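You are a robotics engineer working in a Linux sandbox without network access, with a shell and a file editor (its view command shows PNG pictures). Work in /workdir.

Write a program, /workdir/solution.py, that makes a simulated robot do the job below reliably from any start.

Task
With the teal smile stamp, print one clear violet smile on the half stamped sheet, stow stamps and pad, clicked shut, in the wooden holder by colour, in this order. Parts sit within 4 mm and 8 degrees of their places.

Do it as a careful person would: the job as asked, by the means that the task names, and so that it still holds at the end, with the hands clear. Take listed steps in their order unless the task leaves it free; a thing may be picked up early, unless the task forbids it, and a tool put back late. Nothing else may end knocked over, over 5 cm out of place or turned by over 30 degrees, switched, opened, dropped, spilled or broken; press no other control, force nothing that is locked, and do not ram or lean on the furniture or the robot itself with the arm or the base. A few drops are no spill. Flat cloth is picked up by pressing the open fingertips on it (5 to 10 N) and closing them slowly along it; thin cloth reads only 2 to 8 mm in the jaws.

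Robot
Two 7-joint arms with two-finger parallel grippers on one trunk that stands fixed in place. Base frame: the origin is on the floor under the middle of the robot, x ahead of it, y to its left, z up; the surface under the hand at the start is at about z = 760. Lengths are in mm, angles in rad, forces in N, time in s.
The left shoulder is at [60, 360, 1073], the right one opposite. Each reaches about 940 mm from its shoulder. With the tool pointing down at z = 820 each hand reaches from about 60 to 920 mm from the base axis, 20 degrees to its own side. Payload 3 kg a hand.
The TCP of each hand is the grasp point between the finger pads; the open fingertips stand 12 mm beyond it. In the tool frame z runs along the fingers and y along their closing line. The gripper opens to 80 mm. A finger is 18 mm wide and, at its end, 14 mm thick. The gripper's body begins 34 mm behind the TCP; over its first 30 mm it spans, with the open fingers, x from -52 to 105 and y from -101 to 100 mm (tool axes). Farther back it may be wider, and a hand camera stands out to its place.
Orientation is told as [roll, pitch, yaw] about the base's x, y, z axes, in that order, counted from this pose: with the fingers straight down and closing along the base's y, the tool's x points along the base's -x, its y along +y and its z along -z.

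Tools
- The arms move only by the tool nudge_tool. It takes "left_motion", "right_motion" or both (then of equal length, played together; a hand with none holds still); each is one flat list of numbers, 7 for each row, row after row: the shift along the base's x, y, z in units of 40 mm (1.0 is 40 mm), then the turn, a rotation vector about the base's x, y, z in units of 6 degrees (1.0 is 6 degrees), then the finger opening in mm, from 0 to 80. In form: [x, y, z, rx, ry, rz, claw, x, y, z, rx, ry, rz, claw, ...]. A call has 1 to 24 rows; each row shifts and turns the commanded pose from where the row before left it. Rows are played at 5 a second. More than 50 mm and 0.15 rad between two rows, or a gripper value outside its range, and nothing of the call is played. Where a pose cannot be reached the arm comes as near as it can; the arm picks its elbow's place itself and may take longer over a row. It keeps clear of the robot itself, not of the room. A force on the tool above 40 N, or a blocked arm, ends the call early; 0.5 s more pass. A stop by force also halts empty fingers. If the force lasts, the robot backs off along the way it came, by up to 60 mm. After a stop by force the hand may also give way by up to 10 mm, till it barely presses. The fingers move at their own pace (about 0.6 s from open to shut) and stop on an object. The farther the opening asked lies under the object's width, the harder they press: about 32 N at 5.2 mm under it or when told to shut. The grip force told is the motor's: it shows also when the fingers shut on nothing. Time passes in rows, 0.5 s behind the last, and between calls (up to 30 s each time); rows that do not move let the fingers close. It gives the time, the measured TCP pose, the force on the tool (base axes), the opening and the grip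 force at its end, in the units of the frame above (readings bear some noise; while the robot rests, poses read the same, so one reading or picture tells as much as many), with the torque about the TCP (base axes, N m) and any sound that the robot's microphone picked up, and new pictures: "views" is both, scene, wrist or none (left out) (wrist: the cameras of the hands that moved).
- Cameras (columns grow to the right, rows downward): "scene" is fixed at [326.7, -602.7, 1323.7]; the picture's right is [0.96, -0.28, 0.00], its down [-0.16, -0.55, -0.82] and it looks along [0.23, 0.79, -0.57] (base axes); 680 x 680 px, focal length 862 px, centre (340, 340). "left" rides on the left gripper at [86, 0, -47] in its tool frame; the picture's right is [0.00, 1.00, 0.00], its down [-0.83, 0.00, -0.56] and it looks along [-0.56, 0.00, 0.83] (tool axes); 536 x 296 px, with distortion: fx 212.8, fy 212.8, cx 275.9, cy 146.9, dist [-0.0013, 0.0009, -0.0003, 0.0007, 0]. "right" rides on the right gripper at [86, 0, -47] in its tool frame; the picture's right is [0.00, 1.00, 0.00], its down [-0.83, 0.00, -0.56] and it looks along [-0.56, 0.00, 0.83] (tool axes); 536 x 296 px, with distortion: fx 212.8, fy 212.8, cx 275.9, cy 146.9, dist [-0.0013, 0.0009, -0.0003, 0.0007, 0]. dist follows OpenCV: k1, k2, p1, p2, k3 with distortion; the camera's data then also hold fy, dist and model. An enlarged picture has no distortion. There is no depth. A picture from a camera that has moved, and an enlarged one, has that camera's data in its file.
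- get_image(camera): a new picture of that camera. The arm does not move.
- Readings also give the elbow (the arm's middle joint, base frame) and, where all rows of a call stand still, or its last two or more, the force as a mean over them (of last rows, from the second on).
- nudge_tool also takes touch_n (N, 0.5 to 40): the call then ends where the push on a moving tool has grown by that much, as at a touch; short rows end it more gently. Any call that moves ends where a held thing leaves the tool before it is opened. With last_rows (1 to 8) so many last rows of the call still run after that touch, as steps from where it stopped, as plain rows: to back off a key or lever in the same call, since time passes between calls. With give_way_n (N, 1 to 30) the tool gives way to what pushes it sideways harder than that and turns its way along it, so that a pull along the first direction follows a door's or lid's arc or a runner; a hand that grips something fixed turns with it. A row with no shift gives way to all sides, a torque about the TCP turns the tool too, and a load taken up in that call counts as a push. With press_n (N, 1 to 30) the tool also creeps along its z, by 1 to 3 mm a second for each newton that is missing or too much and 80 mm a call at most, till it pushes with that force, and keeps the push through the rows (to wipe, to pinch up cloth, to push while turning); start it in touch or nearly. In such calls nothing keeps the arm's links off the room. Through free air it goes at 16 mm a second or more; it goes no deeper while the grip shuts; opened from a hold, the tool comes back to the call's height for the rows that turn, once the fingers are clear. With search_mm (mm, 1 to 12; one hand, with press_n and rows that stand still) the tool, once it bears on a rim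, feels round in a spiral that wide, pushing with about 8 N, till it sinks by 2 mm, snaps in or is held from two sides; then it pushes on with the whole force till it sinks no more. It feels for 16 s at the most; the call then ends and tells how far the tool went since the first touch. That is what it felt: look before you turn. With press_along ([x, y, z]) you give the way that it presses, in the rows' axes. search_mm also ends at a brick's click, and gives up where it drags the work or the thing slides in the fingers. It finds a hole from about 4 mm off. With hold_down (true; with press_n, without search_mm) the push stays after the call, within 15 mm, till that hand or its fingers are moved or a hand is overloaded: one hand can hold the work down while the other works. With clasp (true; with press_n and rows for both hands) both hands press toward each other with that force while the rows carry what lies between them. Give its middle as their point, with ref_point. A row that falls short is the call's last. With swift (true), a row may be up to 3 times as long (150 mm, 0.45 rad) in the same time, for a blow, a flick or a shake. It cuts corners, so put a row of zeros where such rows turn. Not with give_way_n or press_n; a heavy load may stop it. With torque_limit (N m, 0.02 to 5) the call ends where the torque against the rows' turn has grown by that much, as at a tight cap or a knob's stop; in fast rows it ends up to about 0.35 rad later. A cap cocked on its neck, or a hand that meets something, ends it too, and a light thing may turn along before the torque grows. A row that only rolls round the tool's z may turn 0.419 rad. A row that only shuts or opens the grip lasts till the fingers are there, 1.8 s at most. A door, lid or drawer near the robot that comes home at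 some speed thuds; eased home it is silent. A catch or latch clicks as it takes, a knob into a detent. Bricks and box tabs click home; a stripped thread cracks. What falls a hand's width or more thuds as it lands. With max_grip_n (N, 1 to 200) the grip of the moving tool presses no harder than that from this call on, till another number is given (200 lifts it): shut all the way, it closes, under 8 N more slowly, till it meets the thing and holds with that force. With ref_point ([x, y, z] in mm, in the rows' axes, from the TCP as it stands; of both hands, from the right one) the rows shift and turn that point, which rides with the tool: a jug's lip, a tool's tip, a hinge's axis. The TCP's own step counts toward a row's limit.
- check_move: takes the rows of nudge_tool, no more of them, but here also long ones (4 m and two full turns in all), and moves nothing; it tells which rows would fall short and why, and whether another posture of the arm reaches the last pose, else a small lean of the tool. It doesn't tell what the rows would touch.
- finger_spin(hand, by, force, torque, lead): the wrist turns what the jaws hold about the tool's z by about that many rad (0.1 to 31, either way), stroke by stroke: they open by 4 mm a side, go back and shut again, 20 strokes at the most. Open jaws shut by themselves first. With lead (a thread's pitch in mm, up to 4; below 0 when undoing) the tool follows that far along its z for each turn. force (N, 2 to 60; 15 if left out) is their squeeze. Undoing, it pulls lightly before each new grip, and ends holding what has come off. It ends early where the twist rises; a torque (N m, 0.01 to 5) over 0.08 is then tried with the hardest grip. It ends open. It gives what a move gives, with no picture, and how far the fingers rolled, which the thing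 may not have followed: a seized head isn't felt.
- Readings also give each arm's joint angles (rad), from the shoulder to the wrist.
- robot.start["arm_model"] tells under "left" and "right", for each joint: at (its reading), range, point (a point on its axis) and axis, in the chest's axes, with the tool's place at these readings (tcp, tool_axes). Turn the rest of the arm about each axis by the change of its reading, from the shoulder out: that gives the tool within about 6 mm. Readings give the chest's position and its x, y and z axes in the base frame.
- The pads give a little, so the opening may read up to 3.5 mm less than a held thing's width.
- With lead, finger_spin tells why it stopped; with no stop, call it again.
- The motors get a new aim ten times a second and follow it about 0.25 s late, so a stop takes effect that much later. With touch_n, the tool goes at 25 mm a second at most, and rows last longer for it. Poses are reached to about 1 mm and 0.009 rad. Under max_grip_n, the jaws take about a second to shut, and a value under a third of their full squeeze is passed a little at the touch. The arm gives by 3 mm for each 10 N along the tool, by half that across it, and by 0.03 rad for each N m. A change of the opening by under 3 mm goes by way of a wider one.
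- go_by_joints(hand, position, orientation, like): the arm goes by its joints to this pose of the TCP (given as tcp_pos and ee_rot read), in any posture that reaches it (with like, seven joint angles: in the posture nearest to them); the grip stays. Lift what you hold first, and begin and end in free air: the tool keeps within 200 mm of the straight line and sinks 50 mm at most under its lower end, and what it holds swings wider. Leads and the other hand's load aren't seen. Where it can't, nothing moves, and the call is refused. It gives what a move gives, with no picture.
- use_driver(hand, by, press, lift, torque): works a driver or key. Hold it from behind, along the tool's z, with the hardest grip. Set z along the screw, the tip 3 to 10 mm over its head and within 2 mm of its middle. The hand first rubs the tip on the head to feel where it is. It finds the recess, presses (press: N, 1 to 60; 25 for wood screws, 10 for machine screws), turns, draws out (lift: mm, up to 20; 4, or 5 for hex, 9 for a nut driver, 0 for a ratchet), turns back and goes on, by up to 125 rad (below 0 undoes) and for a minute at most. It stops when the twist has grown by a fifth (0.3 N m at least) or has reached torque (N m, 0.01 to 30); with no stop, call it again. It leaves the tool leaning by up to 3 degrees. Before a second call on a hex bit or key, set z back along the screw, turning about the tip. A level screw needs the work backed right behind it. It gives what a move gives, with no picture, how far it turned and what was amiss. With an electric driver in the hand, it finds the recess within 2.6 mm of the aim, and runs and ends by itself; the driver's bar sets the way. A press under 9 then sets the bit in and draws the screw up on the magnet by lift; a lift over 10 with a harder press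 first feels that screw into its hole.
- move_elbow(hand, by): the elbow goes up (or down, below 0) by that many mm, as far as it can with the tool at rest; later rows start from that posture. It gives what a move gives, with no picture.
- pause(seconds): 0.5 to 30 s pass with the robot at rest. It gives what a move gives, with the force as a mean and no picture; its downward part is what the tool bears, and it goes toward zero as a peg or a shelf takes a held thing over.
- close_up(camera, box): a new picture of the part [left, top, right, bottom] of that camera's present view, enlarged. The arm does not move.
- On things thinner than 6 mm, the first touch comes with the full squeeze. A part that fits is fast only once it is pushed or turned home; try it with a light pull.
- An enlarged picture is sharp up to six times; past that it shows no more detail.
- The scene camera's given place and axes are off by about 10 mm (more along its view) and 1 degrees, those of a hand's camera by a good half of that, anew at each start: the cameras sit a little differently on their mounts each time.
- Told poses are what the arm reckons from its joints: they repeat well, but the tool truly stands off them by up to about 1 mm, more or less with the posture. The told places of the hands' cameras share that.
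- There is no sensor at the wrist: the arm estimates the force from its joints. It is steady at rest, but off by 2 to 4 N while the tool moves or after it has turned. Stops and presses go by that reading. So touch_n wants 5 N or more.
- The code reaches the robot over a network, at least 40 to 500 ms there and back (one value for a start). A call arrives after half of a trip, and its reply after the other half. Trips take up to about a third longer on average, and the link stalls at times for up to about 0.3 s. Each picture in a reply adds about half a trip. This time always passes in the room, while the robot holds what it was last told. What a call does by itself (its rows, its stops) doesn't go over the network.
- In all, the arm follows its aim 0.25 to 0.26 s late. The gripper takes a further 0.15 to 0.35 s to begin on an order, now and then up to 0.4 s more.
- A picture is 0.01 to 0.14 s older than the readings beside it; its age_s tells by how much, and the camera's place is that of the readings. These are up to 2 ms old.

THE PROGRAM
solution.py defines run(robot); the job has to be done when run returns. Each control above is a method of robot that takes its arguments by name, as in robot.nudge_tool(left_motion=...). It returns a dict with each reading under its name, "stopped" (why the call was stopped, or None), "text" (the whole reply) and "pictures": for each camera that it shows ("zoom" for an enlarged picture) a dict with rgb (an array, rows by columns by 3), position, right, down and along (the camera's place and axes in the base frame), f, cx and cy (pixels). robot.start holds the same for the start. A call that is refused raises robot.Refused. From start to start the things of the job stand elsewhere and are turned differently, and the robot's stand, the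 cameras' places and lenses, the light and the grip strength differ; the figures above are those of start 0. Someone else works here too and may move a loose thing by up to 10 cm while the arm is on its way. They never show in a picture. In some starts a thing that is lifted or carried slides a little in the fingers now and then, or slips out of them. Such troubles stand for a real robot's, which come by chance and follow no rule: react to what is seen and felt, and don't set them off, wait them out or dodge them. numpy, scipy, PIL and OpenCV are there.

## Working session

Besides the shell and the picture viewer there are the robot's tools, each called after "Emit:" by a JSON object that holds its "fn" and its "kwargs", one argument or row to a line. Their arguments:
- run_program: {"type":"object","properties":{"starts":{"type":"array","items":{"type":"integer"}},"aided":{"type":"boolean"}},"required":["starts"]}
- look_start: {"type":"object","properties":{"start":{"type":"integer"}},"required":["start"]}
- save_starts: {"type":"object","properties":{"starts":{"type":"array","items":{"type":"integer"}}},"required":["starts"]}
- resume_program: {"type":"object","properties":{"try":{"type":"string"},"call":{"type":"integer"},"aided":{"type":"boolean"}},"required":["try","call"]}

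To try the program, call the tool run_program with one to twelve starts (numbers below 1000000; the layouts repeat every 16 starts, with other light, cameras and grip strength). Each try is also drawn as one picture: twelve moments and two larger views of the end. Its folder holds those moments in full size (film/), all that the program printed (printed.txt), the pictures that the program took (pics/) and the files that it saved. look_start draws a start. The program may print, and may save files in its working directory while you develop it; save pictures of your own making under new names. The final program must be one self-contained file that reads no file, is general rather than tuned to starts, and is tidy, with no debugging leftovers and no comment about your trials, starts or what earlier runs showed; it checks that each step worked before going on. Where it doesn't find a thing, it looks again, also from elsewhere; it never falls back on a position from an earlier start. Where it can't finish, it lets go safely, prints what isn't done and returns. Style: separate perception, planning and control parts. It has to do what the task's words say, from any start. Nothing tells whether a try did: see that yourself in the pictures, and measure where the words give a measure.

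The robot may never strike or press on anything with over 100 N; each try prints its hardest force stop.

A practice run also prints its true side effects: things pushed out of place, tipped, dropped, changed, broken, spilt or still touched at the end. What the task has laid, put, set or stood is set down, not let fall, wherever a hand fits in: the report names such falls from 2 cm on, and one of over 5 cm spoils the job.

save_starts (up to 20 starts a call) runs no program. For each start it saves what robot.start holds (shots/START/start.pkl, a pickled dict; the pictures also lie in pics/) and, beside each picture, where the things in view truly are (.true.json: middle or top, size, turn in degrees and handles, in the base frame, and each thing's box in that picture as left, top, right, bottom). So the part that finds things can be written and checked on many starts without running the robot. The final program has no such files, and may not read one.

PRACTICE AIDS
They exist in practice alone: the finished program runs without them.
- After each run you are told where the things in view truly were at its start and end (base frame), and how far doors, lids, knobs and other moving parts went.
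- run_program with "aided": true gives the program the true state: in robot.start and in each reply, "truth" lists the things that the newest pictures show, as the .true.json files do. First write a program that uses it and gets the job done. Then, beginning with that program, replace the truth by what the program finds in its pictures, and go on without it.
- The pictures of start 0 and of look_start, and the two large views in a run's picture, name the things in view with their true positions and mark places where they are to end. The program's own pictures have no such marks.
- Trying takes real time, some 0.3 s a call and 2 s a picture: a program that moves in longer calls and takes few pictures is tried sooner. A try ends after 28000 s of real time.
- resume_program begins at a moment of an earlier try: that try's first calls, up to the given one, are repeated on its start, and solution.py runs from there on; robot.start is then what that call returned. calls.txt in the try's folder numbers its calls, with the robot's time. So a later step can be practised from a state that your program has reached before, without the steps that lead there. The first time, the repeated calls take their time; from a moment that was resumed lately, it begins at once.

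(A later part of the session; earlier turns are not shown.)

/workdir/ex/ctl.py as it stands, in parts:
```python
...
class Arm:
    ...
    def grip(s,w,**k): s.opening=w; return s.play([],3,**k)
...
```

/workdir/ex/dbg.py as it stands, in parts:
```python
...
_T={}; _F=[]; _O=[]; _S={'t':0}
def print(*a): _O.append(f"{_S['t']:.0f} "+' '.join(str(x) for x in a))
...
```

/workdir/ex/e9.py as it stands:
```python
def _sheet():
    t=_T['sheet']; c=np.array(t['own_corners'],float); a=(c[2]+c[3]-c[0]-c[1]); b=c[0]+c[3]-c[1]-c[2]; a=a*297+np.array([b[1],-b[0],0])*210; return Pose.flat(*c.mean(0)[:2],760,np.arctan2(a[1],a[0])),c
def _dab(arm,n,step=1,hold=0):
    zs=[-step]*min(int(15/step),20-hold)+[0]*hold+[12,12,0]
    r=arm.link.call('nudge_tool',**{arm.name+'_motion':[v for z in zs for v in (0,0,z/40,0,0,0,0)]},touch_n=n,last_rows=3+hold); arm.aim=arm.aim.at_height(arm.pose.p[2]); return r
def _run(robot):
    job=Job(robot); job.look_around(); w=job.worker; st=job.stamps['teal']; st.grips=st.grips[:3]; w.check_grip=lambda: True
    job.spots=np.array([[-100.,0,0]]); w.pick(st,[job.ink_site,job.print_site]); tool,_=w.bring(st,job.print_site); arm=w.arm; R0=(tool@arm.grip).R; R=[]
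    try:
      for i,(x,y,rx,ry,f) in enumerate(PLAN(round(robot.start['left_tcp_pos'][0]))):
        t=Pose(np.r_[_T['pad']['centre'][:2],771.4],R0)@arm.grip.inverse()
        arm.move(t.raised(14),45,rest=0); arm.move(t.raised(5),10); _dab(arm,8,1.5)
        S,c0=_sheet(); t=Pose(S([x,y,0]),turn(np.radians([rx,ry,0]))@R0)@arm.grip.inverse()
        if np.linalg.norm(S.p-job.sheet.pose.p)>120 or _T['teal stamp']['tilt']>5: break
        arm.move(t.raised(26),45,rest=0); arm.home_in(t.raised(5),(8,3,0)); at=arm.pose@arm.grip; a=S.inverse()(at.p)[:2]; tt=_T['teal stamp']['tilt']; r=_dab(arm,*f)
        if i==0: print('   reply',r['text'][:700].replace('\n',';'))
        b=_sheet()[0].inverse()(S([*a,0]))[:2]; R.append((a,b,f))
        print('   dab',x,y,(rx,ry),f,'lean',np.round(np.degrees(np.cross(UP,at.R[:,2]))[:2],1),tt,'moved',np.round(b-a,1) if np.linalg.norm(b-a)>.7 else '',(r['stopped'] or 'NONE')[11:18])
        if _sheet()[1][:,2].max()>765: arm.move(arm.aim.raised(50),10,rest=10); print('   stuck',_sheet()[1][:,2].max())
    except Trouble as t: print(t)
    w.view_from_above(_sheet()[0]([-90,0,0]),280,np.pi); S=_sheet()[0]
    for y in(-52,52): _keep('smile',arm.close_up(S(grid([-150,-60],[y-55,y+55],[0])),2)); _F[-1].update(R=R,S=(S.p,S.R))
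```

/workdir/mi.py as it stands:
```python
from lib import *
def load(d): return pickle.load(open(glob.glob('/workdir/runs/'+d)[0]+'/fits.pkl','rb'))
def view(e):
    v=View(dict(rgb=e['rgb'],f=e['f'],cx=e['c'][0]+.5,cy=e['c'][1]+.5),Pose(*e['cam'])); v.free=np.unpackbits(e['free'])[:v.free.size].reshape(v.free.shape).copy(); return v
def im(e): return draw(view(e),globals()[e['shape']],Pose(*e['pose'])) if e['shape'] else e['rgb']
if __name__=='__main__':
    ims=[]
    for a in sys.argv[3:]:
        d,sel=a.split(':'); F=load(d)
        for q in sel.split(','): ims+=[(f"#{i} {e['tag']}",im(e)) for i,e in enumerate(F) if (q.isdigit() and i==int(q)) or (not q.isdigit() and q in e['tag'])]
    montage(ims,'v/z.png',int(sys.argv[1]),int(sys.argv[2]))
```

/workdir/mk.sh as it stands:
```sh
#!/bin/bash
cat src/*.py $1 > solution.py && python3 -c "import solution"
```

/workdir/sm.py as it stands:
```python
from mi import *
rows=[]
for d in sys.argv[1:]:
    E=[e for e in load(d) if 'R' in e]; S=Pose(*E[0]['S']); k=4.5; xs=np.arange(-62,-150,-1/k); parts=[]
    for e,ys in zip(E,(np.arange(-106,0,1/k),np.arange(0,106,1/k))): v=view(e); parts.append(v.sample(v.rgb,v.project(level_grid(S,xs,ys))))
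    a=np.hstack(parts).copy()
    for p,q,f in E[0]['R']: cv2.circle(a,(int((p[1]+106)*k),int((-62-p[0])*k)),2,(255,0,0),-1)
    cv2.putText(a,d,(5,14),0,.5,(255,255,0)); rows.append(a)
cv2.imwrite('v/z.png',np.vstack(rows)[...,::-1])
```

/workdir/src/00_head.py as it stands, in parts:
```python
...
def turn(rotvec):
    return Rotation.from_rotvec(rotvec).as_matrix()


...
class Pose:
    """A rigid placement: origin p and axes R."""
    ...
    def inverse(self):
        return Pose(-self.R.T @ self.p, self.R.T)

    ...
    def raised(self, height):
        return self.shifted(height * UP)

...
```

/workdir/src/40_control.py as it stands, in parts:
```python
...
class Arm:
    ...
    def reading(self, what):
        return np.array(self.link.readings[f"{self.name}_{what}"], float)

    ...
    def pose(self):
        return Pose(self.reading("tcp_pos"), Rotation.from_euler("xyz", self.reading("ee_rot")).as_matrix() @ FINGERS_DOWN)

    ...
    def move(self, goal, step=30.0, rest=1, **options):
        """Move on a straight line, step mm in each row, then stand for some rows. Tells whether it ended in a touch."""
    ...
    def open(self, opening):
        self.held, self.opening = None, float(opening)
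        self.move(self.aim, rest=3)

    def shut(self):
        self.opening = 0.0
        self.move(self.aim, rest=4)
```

View /workdir/v/z.png

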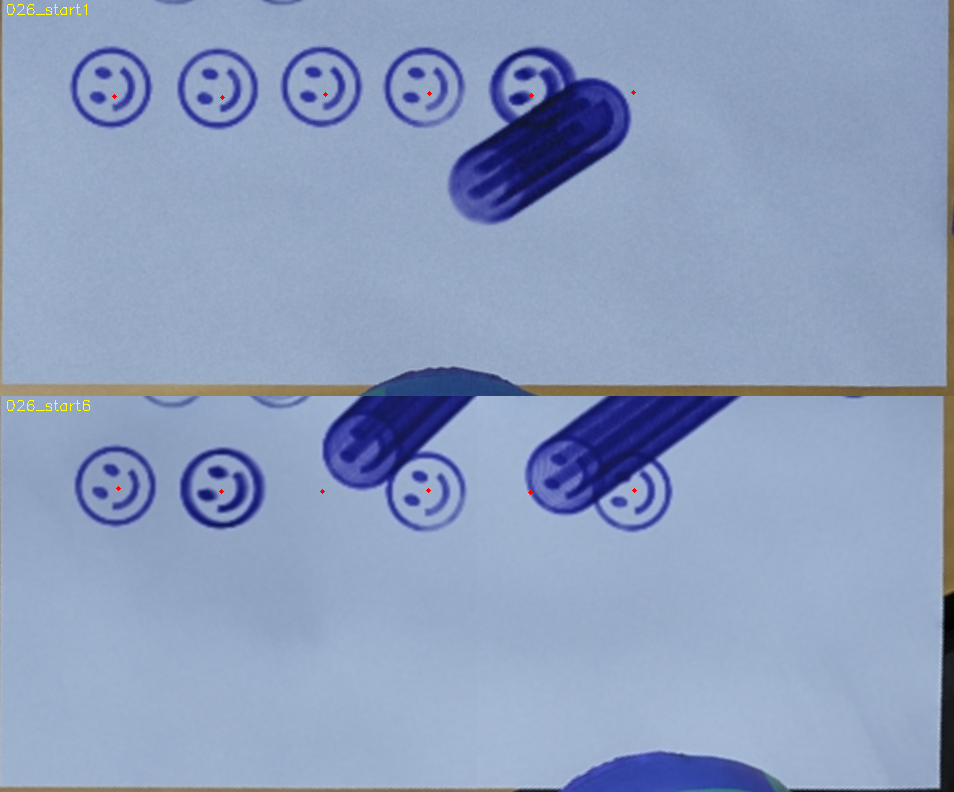

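```bash
cd /workdir && python3 - <<'E'
s=open('ex/e9.py').read()
a=s.index('def _dab'); b=s.index('def _run'); s=s[:a]+s[b:]
s=s.replace(" st.grips=st.grips[:3];","")
a=s.index("        t=Pose(np.r_[_T['pad']"); b=s.index("        if _sheet()[1][:,2].max()>765")
s=s[:a]+'''        t=Pose(np.r_[_T['pad']['centre'][:2],772],R0)@G.inverse()
        arm.move(t.raised(14),45,rest=0); arm.move(t.raised(low+.3),6,rest=0); arm.opening=27.; arm.move(arm.aim,rest=2,max_grip_n=200); arm.move(t,rest=0); arm.shut(); arm.grip=Pose(G.p,arm.pose.R.T@R0)
        arm.move(t.raised(-4.5),2,rest=0); arm.move(t.raised(16),20,rest=0)
        S,c0=_sheet(); t=Pose(S([x,y,0]),turn(np.radians([rx,ry,0]))@R0)@arm.grip.inverse()
        if np.linalg.norm(S.p-job.sheet.pose.p)>100 or _T['teal stamp']['tilt']>5: break
        arm.move(t.raised(26),45,rest=0); arm.move(t.raised(5),10,rest=2,max_grip_n=f[0]); at=arm.pose@arm.grip; a=S.inverse()(at.p)[:2]; tt=_T['teal stamp']['tilt']; w0=arm.width; F0=arm.reading('ft_force')[2]
        arm.move(t.raised(-f[1]),3,rest=0); low=arm.pose.p[2]-t.p[2]; L=f"F {F0:.0f}>{arm.reading('ft_force')[2]:.0f} z {low:.1f} w {w0}>{arm.width} g {arm.reading('gripper_force')} tilt {tt}>{_T['teal stamp']['tilt']}"
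        arm.move(t.raised(26),16,rest=0)
        b=_sheet()[0].inverse()(S([*a,0]))[:2]; R.append((a,b,f))
        print('   dab',(rx,ry),L,'moved' if np.linalg.norm(b-a)>.7 else '',np.round(b-a,1) if np.linalg.norm(b-a)>.7 else '')
'''+s[b:]
s=s.replace("R=[]\n","R=[]; G=arm.grip; low=0\n",1)
open('ex/e10.py','w').write(s)
E
cat > ex/p.py <<'E'
YS=(-80,-57,-34,-11,12,35,58,81)
def PLAN(k):
    T=[(0,0)]*4+[(a*u,a*v) for a in(.7,.7,1.4) for u,v in((1,0),(-1,0),(0,1),(0,-1))]
    return [(x,y,*t,({465:1.5,404:5,416:3}[k],5)) for (x,y),t in zip([(x,y) for x in(-83,-115) for y in YS],T)]
E
./mk.sh "ex/dbg.py ex/e10.py ex/p.py"
```

```text
(no output)
```

Emit:
{"fn": "run_program", "kwargs": {
  "starts": [1,6,5],
  "aided": true
}}

```text
start 1: the program ran to its end; ended at 109 s after 83 calls; force stops 0; side effects: stamped sheet was pushed out of place; teal stamp is still touched; picture: runs/027_start1/film.png
truly, at the start (base frame, mm): teal smile stamp middle [789.0, -122.0, 780.0], turned -82.0 degrees; half stamped sheet middle [723.0, -391.0, 760.0], its own corners [[563.0, -305.0, 760.0], [589.0, -514.0, 760.0], [884.0, -477.0, 760.0], [858.0, -269.0, 761.0]], 100% lying open; wooden stamp holder middle [762.0, 31.0, 774.0], turned -88.0 degrees; violet ink pad middle [658.0, -233.0, 766.0], turned -78.0 degrees; cover of the teal stamp middle [657.0, -111.0, 763.0], turned -172.0 degrees; cover of the pink stamp middle [630.0, -20.0, 763.0], turned 22.0 degrees; cover of the cream stamp middle [596.0, -127.0, 763.0], turned 77.0 degrees; lid of the violet ink pad middle [798.0, -207.0, 766.0], turned -108.0 degrees; pink wink stamp middle [705.0, -128.0, 780.0], turned 40.0 degrees; cream heart stamp middle [889.0, -113.0, 780.0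], turned 9.0 degrees
truly, at the end (base frame, mm): teal smile stamp middle [643.0, -204.0, 955.0], turned 66.0 degrees; half stamped sheet middle [702.0, -219.0, 877.0], its own corners [[545.0, -180.0, 835.0], [643.0, -309.0, 967.0], [840.0, -321.0, 889.0], [806.0, -173.0, 760.0]], 44% lying open; wooden stamp holder middle [762.0, 31.0, 774.0], turned -88.0 degrees; violet ink pad middle [660.0, -232.0, 766.0], turned -78.0 degrees; cover of the teal stamp middle [673.0, -73.0, 763.0], turned -151.0 degrees; cover of the pink stamp middle [630.0, -20.0, 763.0], turned 22.0 degrees; cover of the cream stamp middle [596.0, -127.0, 763.0], turned 77.0 degrees; lid of the violet ink pad middle [839.0, -180.0, 766.0], turned -126.0 degrees; pink wink stamp middle [726.0, -101.0, 780.0], turned 46.0 degrees; cream heart stamp middle [889.0, -113.0, 780.0], turned 9.0 degrees
109 cpu 7

start 6: the program ran to its end; ended at 314 s after 217 calls; force stops 0; side effects: teal stamp is still touched; picture: runs/027_start6/film.png
truly, at the start (base frame, mm): teal smile stamp middle [732.0, 11.0, 780.0], turned -92.0 degrees; half stamped sheet middle [673.0, -241.0, 760.0], its own corners [[513.0, -155.0, 760.0], [539.0, -364.0, 760.0], [834.0, -327.0, 760.0], [808.0, -119.0, 761.0]], 100% lying open; wooden stamp holder middle [763.0, 157.0, 774.0], turned -47.0 degrees; violet ink pad middle [583.0, -57.0, 766.0], turned -92.0 degrees; cover of the teal stamp middle [568.0, 40.0, 763.0], turned -104.0 degrees; cover of the pink stamp middle [586.0, 256.0, 763.0], turned 118.0 degrees; cover of the cream stamp middle [595.0, 121.0, 763.0], turned -109.0 degrees; lid of the violet ink pad middle [786.0, -68.0, 766.0], turned -105.0 degrees; pink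 wink stamp middle [669.0, 25.0, 780.0], turned -5.0 degrees; cream heart stamp middle [828.0, 12.0, 780.0], turned 94.0 degrees
truly, at the end (base frame, mm): teal smile stamp middle [573.0, -249.0, 957.0], turned 72.0 degrees; half stamped sheet middle [681.0, -241.0, 760.0], its own corners [[523.0, -151.0, 760.0], [543.0, -360.0, 760.0], [839.0, -332.0, 760.0], [818.0, -123.0, 761.0]], 100% lying open; wooden stamp holder middle [763.0, 157.0, 774.0], turned -47.0 degrees; violet ink pad middle [589.0, -54.0, 766.0], turned -92.0 degrees; cover of the teal stamp middle [568.0, 40.0, 763.0], turned -104.0 degrees; cover of the pink stamp middle [586.0, 256.0, 763.0], turned 118.0 degrees; cover of the cream stamp middle [595.0, 121.0, 763.0], turned -109.0 degrees; lid of the violet ink pad middle [786.0, -68.0, 766.0], turned -105.0 degrees; pink wink stamp middle [669.0, 25.0, 780.0], turned -5.0 degrees; cream heart stamp middle [828.0, 12.0, 780.0], turned 94.0 degrees
313 cpu 8

start 5: the program ran to its end; ended at 301 s after 225 calls; force stops 0; side effects: teal stamp is still touched; picture: runs/027_start5/film.png
truly, at the start (base frame, mm): teal smile stamp middle [774.0, 39.0, 780.0], turned -96.0 degrees; half stamped sheet middle [673.0, -241.0, 760.0], its own corners [[513.0, -155.0, 760.0], [539.0, -364.0, 760.0], [834.0, -327.0, 760.0], [808.0, -119.0, 761.0]], 100% lying open; wooden stamp holder middle [726.0, 191.0, 774.0], turned -103.0 degrees; violet ink pad middle [614.0, -74.0, 766.0], turned -123.0 degrees; cover of the teal stamp middle [563.0, 37.0, 763.0], turned -91.0 degrees; cover of the pink stamp middle [571.0, 243.0, 763.0], turned -42.0 degrees; cover of the cream stamp middle [575.0, 113.0, 763.0],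 turned -94.0 degrees; lid of the violet ink pad middle [762.0, -59.0, 766.0], turned -76.0 degrees; pink wink stamp middle [616.0, 32.0, 780.0], turned -85.0 degrees; cream heart stamp middle [838.0, 41.0, 780.0], turned 149.0 degrees
truly, at the end (base frame, mm): teal smile stamp middle [597.0, -240.0, 951.0], turned -104.0 degrees; half stamped sheet middle [708.0, -223.0, 760.0], its own corners [[540.0, -154.0, 760.0], [587.0, -359.0, 760.0], [876.0, -292.0, 760.0], [829.0, -88.0, 761.0]], 100% lying open; wooden stamp holder middle [726.0, 191.0, 774.0], turned -103.0 degrees; violet ink pad middle [622.0, -65.0, 766.0], turned -122.0 degrees; cover of the teal stamp middle [563.0, 37.0, 763.0], turned -91.0 degrees; cover of the pink stamp middle [571.0, 243.0, 763.0], turned -42.0 degrees; cover of the cream stamp middle [575.0, 113.0, 763.0], turned -94.0 degrees; lid of the violet ink pad middle [762.0, -59.0, 766.0], turned -76.0 degrees; pink wink stamp middle [616.0, 32.0, 780.0], turned -85.0 degrees; cream heart stamp middle [838.0, 41.0, 780.0], turned 149.0 degrees
301 cpu 11
```

```bash
cd /workdir; grep -hE 'dab|stuck|grip ' runs/027_start{1,6,5}/out.txt | cut -d' ' -f6- | tr -s ' '; python3 sm.py 027_start{1,6,5} 2>&1 | tail -1
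```

```text
teal stamp ('right', 0, [0.0, 0.0, 31.0], 3)
(0, 0) F 7>12 z -1.2 w 19.4>19.7 g 4.2 tilt 0>0 moved [-0.5 1.1]
(0, 0) F 5>13 z -1.2 w 19.4>19.7 g 4.4 tilt 0>0 moved [ 9.5 -2.7]
(0, 0) F 5>12 z -2.1 w 19.4>19.9 g 4.1 tilt 0>0 moved [3. 1.5]
830.0
teal stamp ('right', 0, [0.0, 0.0, 31.0], 3)
(0, 0) F -3>8 z -0.8 w 19.1>19.5 g 5.0 tilt 0>0 
(0, 0) F -3>5 z -1.3 w 19.5>19.5 g 5.1 tilt 0>0 
(0, 0) F -4>6 z -0.8 w 19.1>19.5 g 4.5 tilt 0>0 moved [-1.7 2.6]
(0, 0) F -3>6 z -0.9 w 19.5>19.5 g 4.4 tilt 0>0 
(0.7, 0.0) F -4>7 z -1.3 w 19.5>19.5 g 4.5 tilt 1>0 moved [0.7 1.1]
(-0.7, 0.0) F -4>6 z -1.3 w 19.1>19.5 g 5.1 tilt 0>0 moved [2.2 0.4]
(0.0, 0.7) F -3>7 z -1.3 w 19.1>19.5 g 5.1 tilt 1>0 moved [-4.5 -6.6]
(0.0, -0.7) F -5>6 z -1.2 w 19.5>19.5 g 5.0 tilt 1>0 
(0.7, 0.0) F -0>8 z -1.3 w 19.1>19.5 g 5.2 tilt 1>0 moved [0.7 2.6]
(-0.7, 0.0) F -3>6 z -2.1 w 19.8>19.8 g 4.3 tilt 0>0 moved [ 0.1 -1.8]
(0.0, 0.7) F -3>5 z -1.9 w 19.5>19.8 g 4.8 tilt 1>0 moved [-1.2 10.9]
(0.0, -0.7) F -3>6 z -2.0 w 19.5>19.8 g 4.8 tilt 1>0 moved [0.1 0.7]
(1.4, 0.0) F -4>5 z -1.6 w 19.5>19.5 g 4.2 tilt 2>0 moved [-0.4 2.5]
(-1.4, 0.0) F -3>4 z -2.0 w 19.5>19.8 g 4.2 tilt 1>0 moved [ -4.3 -11.2]
(0.0, 1.4) F -3>4 z -2.5 w 19.5>19.8 g 3.6 tilt 1>0 moved [-8. -4.8]
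(0.0, -1.4) F -4>6 z -2.2 w 19.5>19.5 g 4.8 tilt 1>0 moved [1.7 1.8]
teal stamp ('right', -22, [1.0, 0.0, 32.0], 3)
(0, 0) F 1>12 z -0.3 w 18.9>18.9 g 7.1 tilt 0>0 moved [-13.7 4.3]
841.0
(0, 0) F -0>10 z -0.3 w 18.9>18.6 g 7.3 tilt 0>0 moved [-5.4 1.5]
(0, 0) F -1>10 z -0.5 w 18.9>18.9 g 7.2 tilt 0>0 moved [-2.9 7.6]
(0, 0) F -0>9 z -0.6 w 18.9>18.9 g 7.5 tilt 0>0 moved [-1.9 -0.1]
(0.7, 0.0) F -1>10 z -1.0 w 18.9>18.9 g 6.7 tilt 1>0 moved [-7.4 4.5]
(-0.7, 0.0) F -0>9 z -1.5 w 19.1>19.1 g 7.2 tilt 1>0 moved [-1. -4.8]
(0.0, 0.7) F 0>9 z -1.8 w 19.1>19.1 g 6.9 tilt 0>0 moved [-6.7 2.3]
(0.0, -0.7) F -0>10 z -1.9 w 19.3>19.1 g 7.1 tilt 1>1 moved [ 1.6 -0.3]
(0.7, 0.0) F -0>10 z -2.1 w 19.3>19.3 g 6.5 tilt 0>0 
(-0.7, 0.0) F -1>7 z -1.8 w 19.1>19.1 g 7.3 tilt 1>0 moved [-1.3 -1.4]
(0.0, 0.7) F 1>11 z -2.1 w 19.1>19.1 g 7.6 tilt 1>0 moved [-14. 4.]
(0.0, -0.7) F -0>10 z -1.8 w 19.1>19.1 g 7.3 tilt 1>0 moved [0.9 0.3]
(1.4, 0.0) F -0>12 z -2.3 w 19.1>19.1 g 7.4 tilt 1>0 moved [-5.2 3.2]
(-1.4, 0.0) F 0>11 z -1.9 w 19.1>19.1 g 7.1 tilt 2>0 moved [ 0. -0.9]
(0.0, 1.4) F -0>12 z -1.7 w 19.3>19.3 g 7.5 tilt 2>2 moved [-2.5 -1.6]
(0.0, -1.4) F -1>12 z -2.0 w 19.3>19.6 g 7.5 tilt 2>1 moved [ 3.8 -2.9]
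```

```bash
cd /workdir && ls && wc -l src/* ex/* && cat mk.sh && cat src/00_head.py src/40_control.py
```

```text
armt.py
ba.pkl
ba.py
base_x.py
dims.py
ex
fcal.py
kin_t.py
lay.py
lib.py
mi.py
mk.sh
mont.py
mz.py
o1
o2
ortho.py
out.txt
pics
runs
sc.py
shots
sm.py
solution.py
src
start0
t1.py
t10.py
t2.py
t3.py
t4.py
t5.py
t6.py
t7.py
t8.py
t9.py
v
    84 src/00_head.py
   134 src/10_solids.py
    68 src/15_parts.py
   202 src/20_view.py
   168 src/25_things.py
    93 src/30_chain.py
   238 src/35_plan.py
   168 src/40_control.py
   391 src/50_job.py
    86 ex/ctl.py
    47 ex/dbg.py
    19 ex/e1.py
    21 ex/e10.py
    21 ex/e2.py
    26 ex/e3.py
    12 ex/e4.py
    12 ex/e5.py
    17 ex/e6.py
    26 ex/e7.py
    24 ex/e8.py
    22 ex/e9.py
     4 ex/p.py
  1883 total
#!/bin/bash
cat src/*.py $1 > solution.py && python3 -c "import solution"
"""Print a violet smile with the teal stamp, shut stamps and pad, and stow them in the holder.

The file has five parts: geometry, perception, planning, control and the job itself.
Lengths are in mm and angles in rad, unless a name or a comment says degrees.
"""
import itertools
from collections import namedtuple
from functools import partial

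import cv2
import numpy as np
from scipy.spatial.transform import Rotation

# ======================================================================================
# Geometry
# ======================================================================================

UP = np.array([0.0, 0.0, 1.0])
FINGERS_DOWN = np.diag([-1.0, 1.0, -1.0])


def unit(v):
    return v / np.maximum(np.linalg.norm(v, axis=-1, keepdims=True), 1e-9)


def turn(rotvec):
    return Rotation.from_rotvec(rotvec).as_matrix()


def turn_between(first, second):
    """The rotation vector, in base axes, that takes the first orientation to the second."""
    return Rotation.from_matrix(second @ np.swapaxes(first, -1, -2)).as_rotvec()


def wrap(angle, period=2 * np.pi):
    return (angle + period / 2) % period - period / 2


def tool_axes(yaw, lean):
    """Axes of a tool that faces along yaw; with lean > 0 its fingers point away from its camera."""
    return turn([0, 0, yaw]) @ turn([0, -lean, 0]) @ FINGERS_DOWN


class Pose:
    """A rigid placement: origin p and axes R."""

    def __init__(self, p=(0, 0, 0), R=None):
        self.p = np.array(p, float)
        self.R = np.eye(3) if R is None else np.array(R, float)

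    @staticmethod
    def flat(x, y, z, yaw=0.0):
        return Pose([x, y, z], turn([0, 0, yaw]))

    def __matmul__(self, other):
        return Pose(self.p + self.R @ other.p, self.R @ other.R)

    def __call__(self, points):
        return np.asarray(points, float) @ self.R.T + self.p

    def inverse(self):
        return Pose(-self.R.T @ self.p, self.R.T)

    def shifted(self, shift):
        return Pose(self.p + shift, self.R)

    def raised(self, height):
        return self.shifted(height * UP)

    def at_height(self, z):
        return self.raised(z - self.p[2])

    @property
    def yaw(self):
        return np.arctan2(self.R[1, 0], self.R[0, 0])

    @property
    def tilt(self):
        return np.arccos(np.clip(self.R[2, 2], -1, 1))


def grid(xs, ys, zs):
    return np.stack(np.meshgrid(xs, ys, zs, indexing="ij"), -1).reshape(-1, 3).astype(float)



# ======================================================================================
# Control
# ======================================================================================


class Trouble(Exception):
    """A step did not work out."""


class Link:
    """Passes calls to the robot and keeps its newest readings and what it heard."""

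    def __init__(self, robot):
        self.robot, self.readings, self.sounds = robot, robot.start, []

    def call(self, control, **arguments):
        try:
            reply = getattr(self.robot, control)(**arguments)
        except self.robot.Refused as refusal:
            raise Trouble(f"the robot refused {control}: {refusal}") from refusal
        if "left_tcp_pos" in reply:
            self.readings = reply
        if reply.get("heard"):
            self.sounds.append(str(reply["heard"]))
        return reply


class Arm:
    """One arm with its gripper and camera, and what it holds."""

    ROWS = 24

    def __init__(self, link, name):
        start = link.readings
        self.link, self.name = link, name
        self.chain = Chain(start["arm_model"][name], Pose(start["chest position"], np.array(start["chest axes"]).T))
        self.lens = start["pictures"][name]
        self.mount = self.pose.inverse() @ camera_pose(self.lens)
        self.aim, self.opening = self.pose, 80.0
        self.held, self.grip, self.held_width = None, None, 0.0

    def reading(self, what):
        return np.array(self.link.readings[f"{self.name}_{what}"], float)

    @property
    def pose(self):
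        return Pose(self.reading("tcp_pos"), Rotation.from_euler("xyz", self.reading("ee_rot")).as_matrix() @ FINGERS_DOWN)

    @property
    def joints(self):
        return self.reading("joint angles")

    @property
    def width(self):
        return float(self.reading("width"))

    @property
    def load(self):
        return self.grip(self.held.shape.hull) if self.held else NOTHING

    def _masked(self, picture, hide_load):
        view = View(picture, self.pose @ self.mount)
        for points in np.split(finger_points(self.width), 2) + ([self.load] if self.held and hide_load else []):
            view.hide(self.pose(points))
        return view

    def picture(self):
        return self._masked(self.link.call("get_image", camera=self.name)["pictures"][self.name], True)

    def _enlarge(self, tool_points):
        size = np.array(self.lens["rgb"].shape[1::-1])
        local = self.mount.inverse()(tool_points)
        pixels = np.clip(local[:, :2] / np.maximum(local[:, 2:], 1) * self.lens["f"] + [self.lens["cx"], self.lens["cy"]], 0, size)
        half = size * max(*np.ptp(pixels, axis=0) / size, 1 / 6) / 2
        middle = np.clip((pixels.min(0) + pixels.max(0)) / 2, half, size - half)
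        box = [int(value) for value in np.r_[middle - half, middle + half]]
        return self.link.call("close_up", camera=self.name, box=box)["pictures"]["zoom"]

    def close_up(self, points, margin, hide_load=True):
        around = (points[:, None] + grid(both_ways(margin), both_ways(margin), [0])).reshape(-1, 3)
        return self._masked(self._enlarge(self.pose.inverse()(around)), hide_load)

    def calibrate(self):
        """Find the camera's true place from the open fingers. Tells whether that worked."""
        pictures = [self._enlarge(grid(both_ways(20), [32 * side, 72 * side], [0])) for side in (-1, 1)]
        mount, support = find_mount(pictures, self.mount, self.width)
        if support > 0.8:
            self.mount = mount
        return support > 0.8

    def _after_move(self, reply, may_touch):
        """Check how a move ended. Tells whether it ended in a touch."""
        short = any("out of reach" in key for key in reply)
        if reply["stopped"] or short:
            self.link.call("pause", seconds=0.6)
            self.aim = self.pose
        if self.held and self.width < 0.5 * self.held_width:
            thing, self.held = self.held, None
            thing.lose((self.pose @ self.grip).p)
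            raise Trouble(f"the {thing.name} slipped out of the fingers")
        if short:
            raise Trouble(f"the {self.name} arm fell short of its aim")
        if reply["stopped"] and not may_touch:
            raise Trouble(f"the {self.name} arm was stopped: {reply['stopped']}")
        return bool(reply["stopped"])

    def move(self, goal, step=30.0, rest=1, **options):
        """Move on a straight line, step mm in each row, then stand for some rows. Tells whether it ended in a touch."""
        shift, twist = goal.p - self.aim.p, turn_between(self.aim.R, goal.R)
        count = int(np.ceil(max(np.linalg.norm(shift) / step, np.linalg.norm(twist) / 0.1) - 1e-6))
        rows = [[*shift / count / 40, *np.degrees(twist) / count / 6, self.opening] for _ in range(count)]
        rows += [[0.0] * 6 + [self.opening]] * rest
        self.aim = goal
        for first in range(0, len(rows), self.ROWS):
            motion = [float(value) for row in rows[first:first + self.ROWS] for value in row]
            reply = self.link.call("nudge_tool", **{f"{self.name}_motion": motion}, **options)
            if self._after_move(reply, "touch_n" in options or "search_mm" in options):
                return True
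        return False

    def swing(self, joints, pose=None):
        """Move on a straight line of the joints, in parts short enough to keep the tool near its own line."""
        start = self.joints
        parts = max(1, int(np.ceil(np.abs(joints - start)[:6].max() / 1.2)))
        for part in range(1, parts + 1):
            q = start + (joints - start) * part / parts
            posture = self.chain.forward(q[None])
            goal = pose if pose is not None and part == parts else Pose(posture.p[0], posture.R[0])
            angles = Rotation.from_matrix(goal.R @ FINGERS_DOWN).as_euler("xyz")
            reply = self.link.call("go_by_joints", hand=self.name, position=goal.p.tolist(),
                                   orientation=angles.tolist(), like=q.tolist())
            self.aim = goal
            self._after_move(reply, False)

    def home_in(self, goal, heights=(9, 6, 3, 0)):
        """Come down to a pose in free air in steps, each of which makes up for the miss of the one before."""
        shift, twist = np.zeros(3), np.zeros(3)
        for height in heights:
            if self.move(Pose(goal.p + height * UP + shift, turn(twist) @ goal.R), 5, touch_n=12):
                raise Trouble(f"the {self.name} hand met something on its way down")
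            shift += 0.6 * np.clip(goal.p + height * UP - self.pose.p, -3, 3)
            twist += 0.6 * turn_between(self.pose.R, goal.R)

    def touch_down(self, goal, beyond):
        """Sink to a pose, and a little beyond, until something is felt. Gives the height left above the pose."""
        sideways = 0.5 * (goal.p - self.pose.p) * [1, 1, 0]
        self.move(self.aim.shifted(sideways).raised(goal.p[2] - self.pose.p[2] - beyond), 1, touch_n=6)
        return self.pose.p[2] - goal.p[2]

    def press(self, force, rows=6, **options):
        """Press straight down. The aim then lies deeper than the tool by what the arm gives."""
        self.move(self.aim, rest=rows, press_n=force, press_along=[0, 0, -1], **options)

    def lift(self, height):
        """Rise straight up, gently at first, and take the aim anew in free air."""
        self.move(self.aim.raised(14), 4, rest=2)
        self.aim = self.pose
        self.move(self.aim.raised(max(height - 14, 1)), 20, rest=0)

    def open(self, opening):
        self.held, self.opening = None, float(opening)
        self.move(self.aim, rest=3)

    def shut(self):
        self.opening = 0.0
        self.move(self.aim, rest=4)
```

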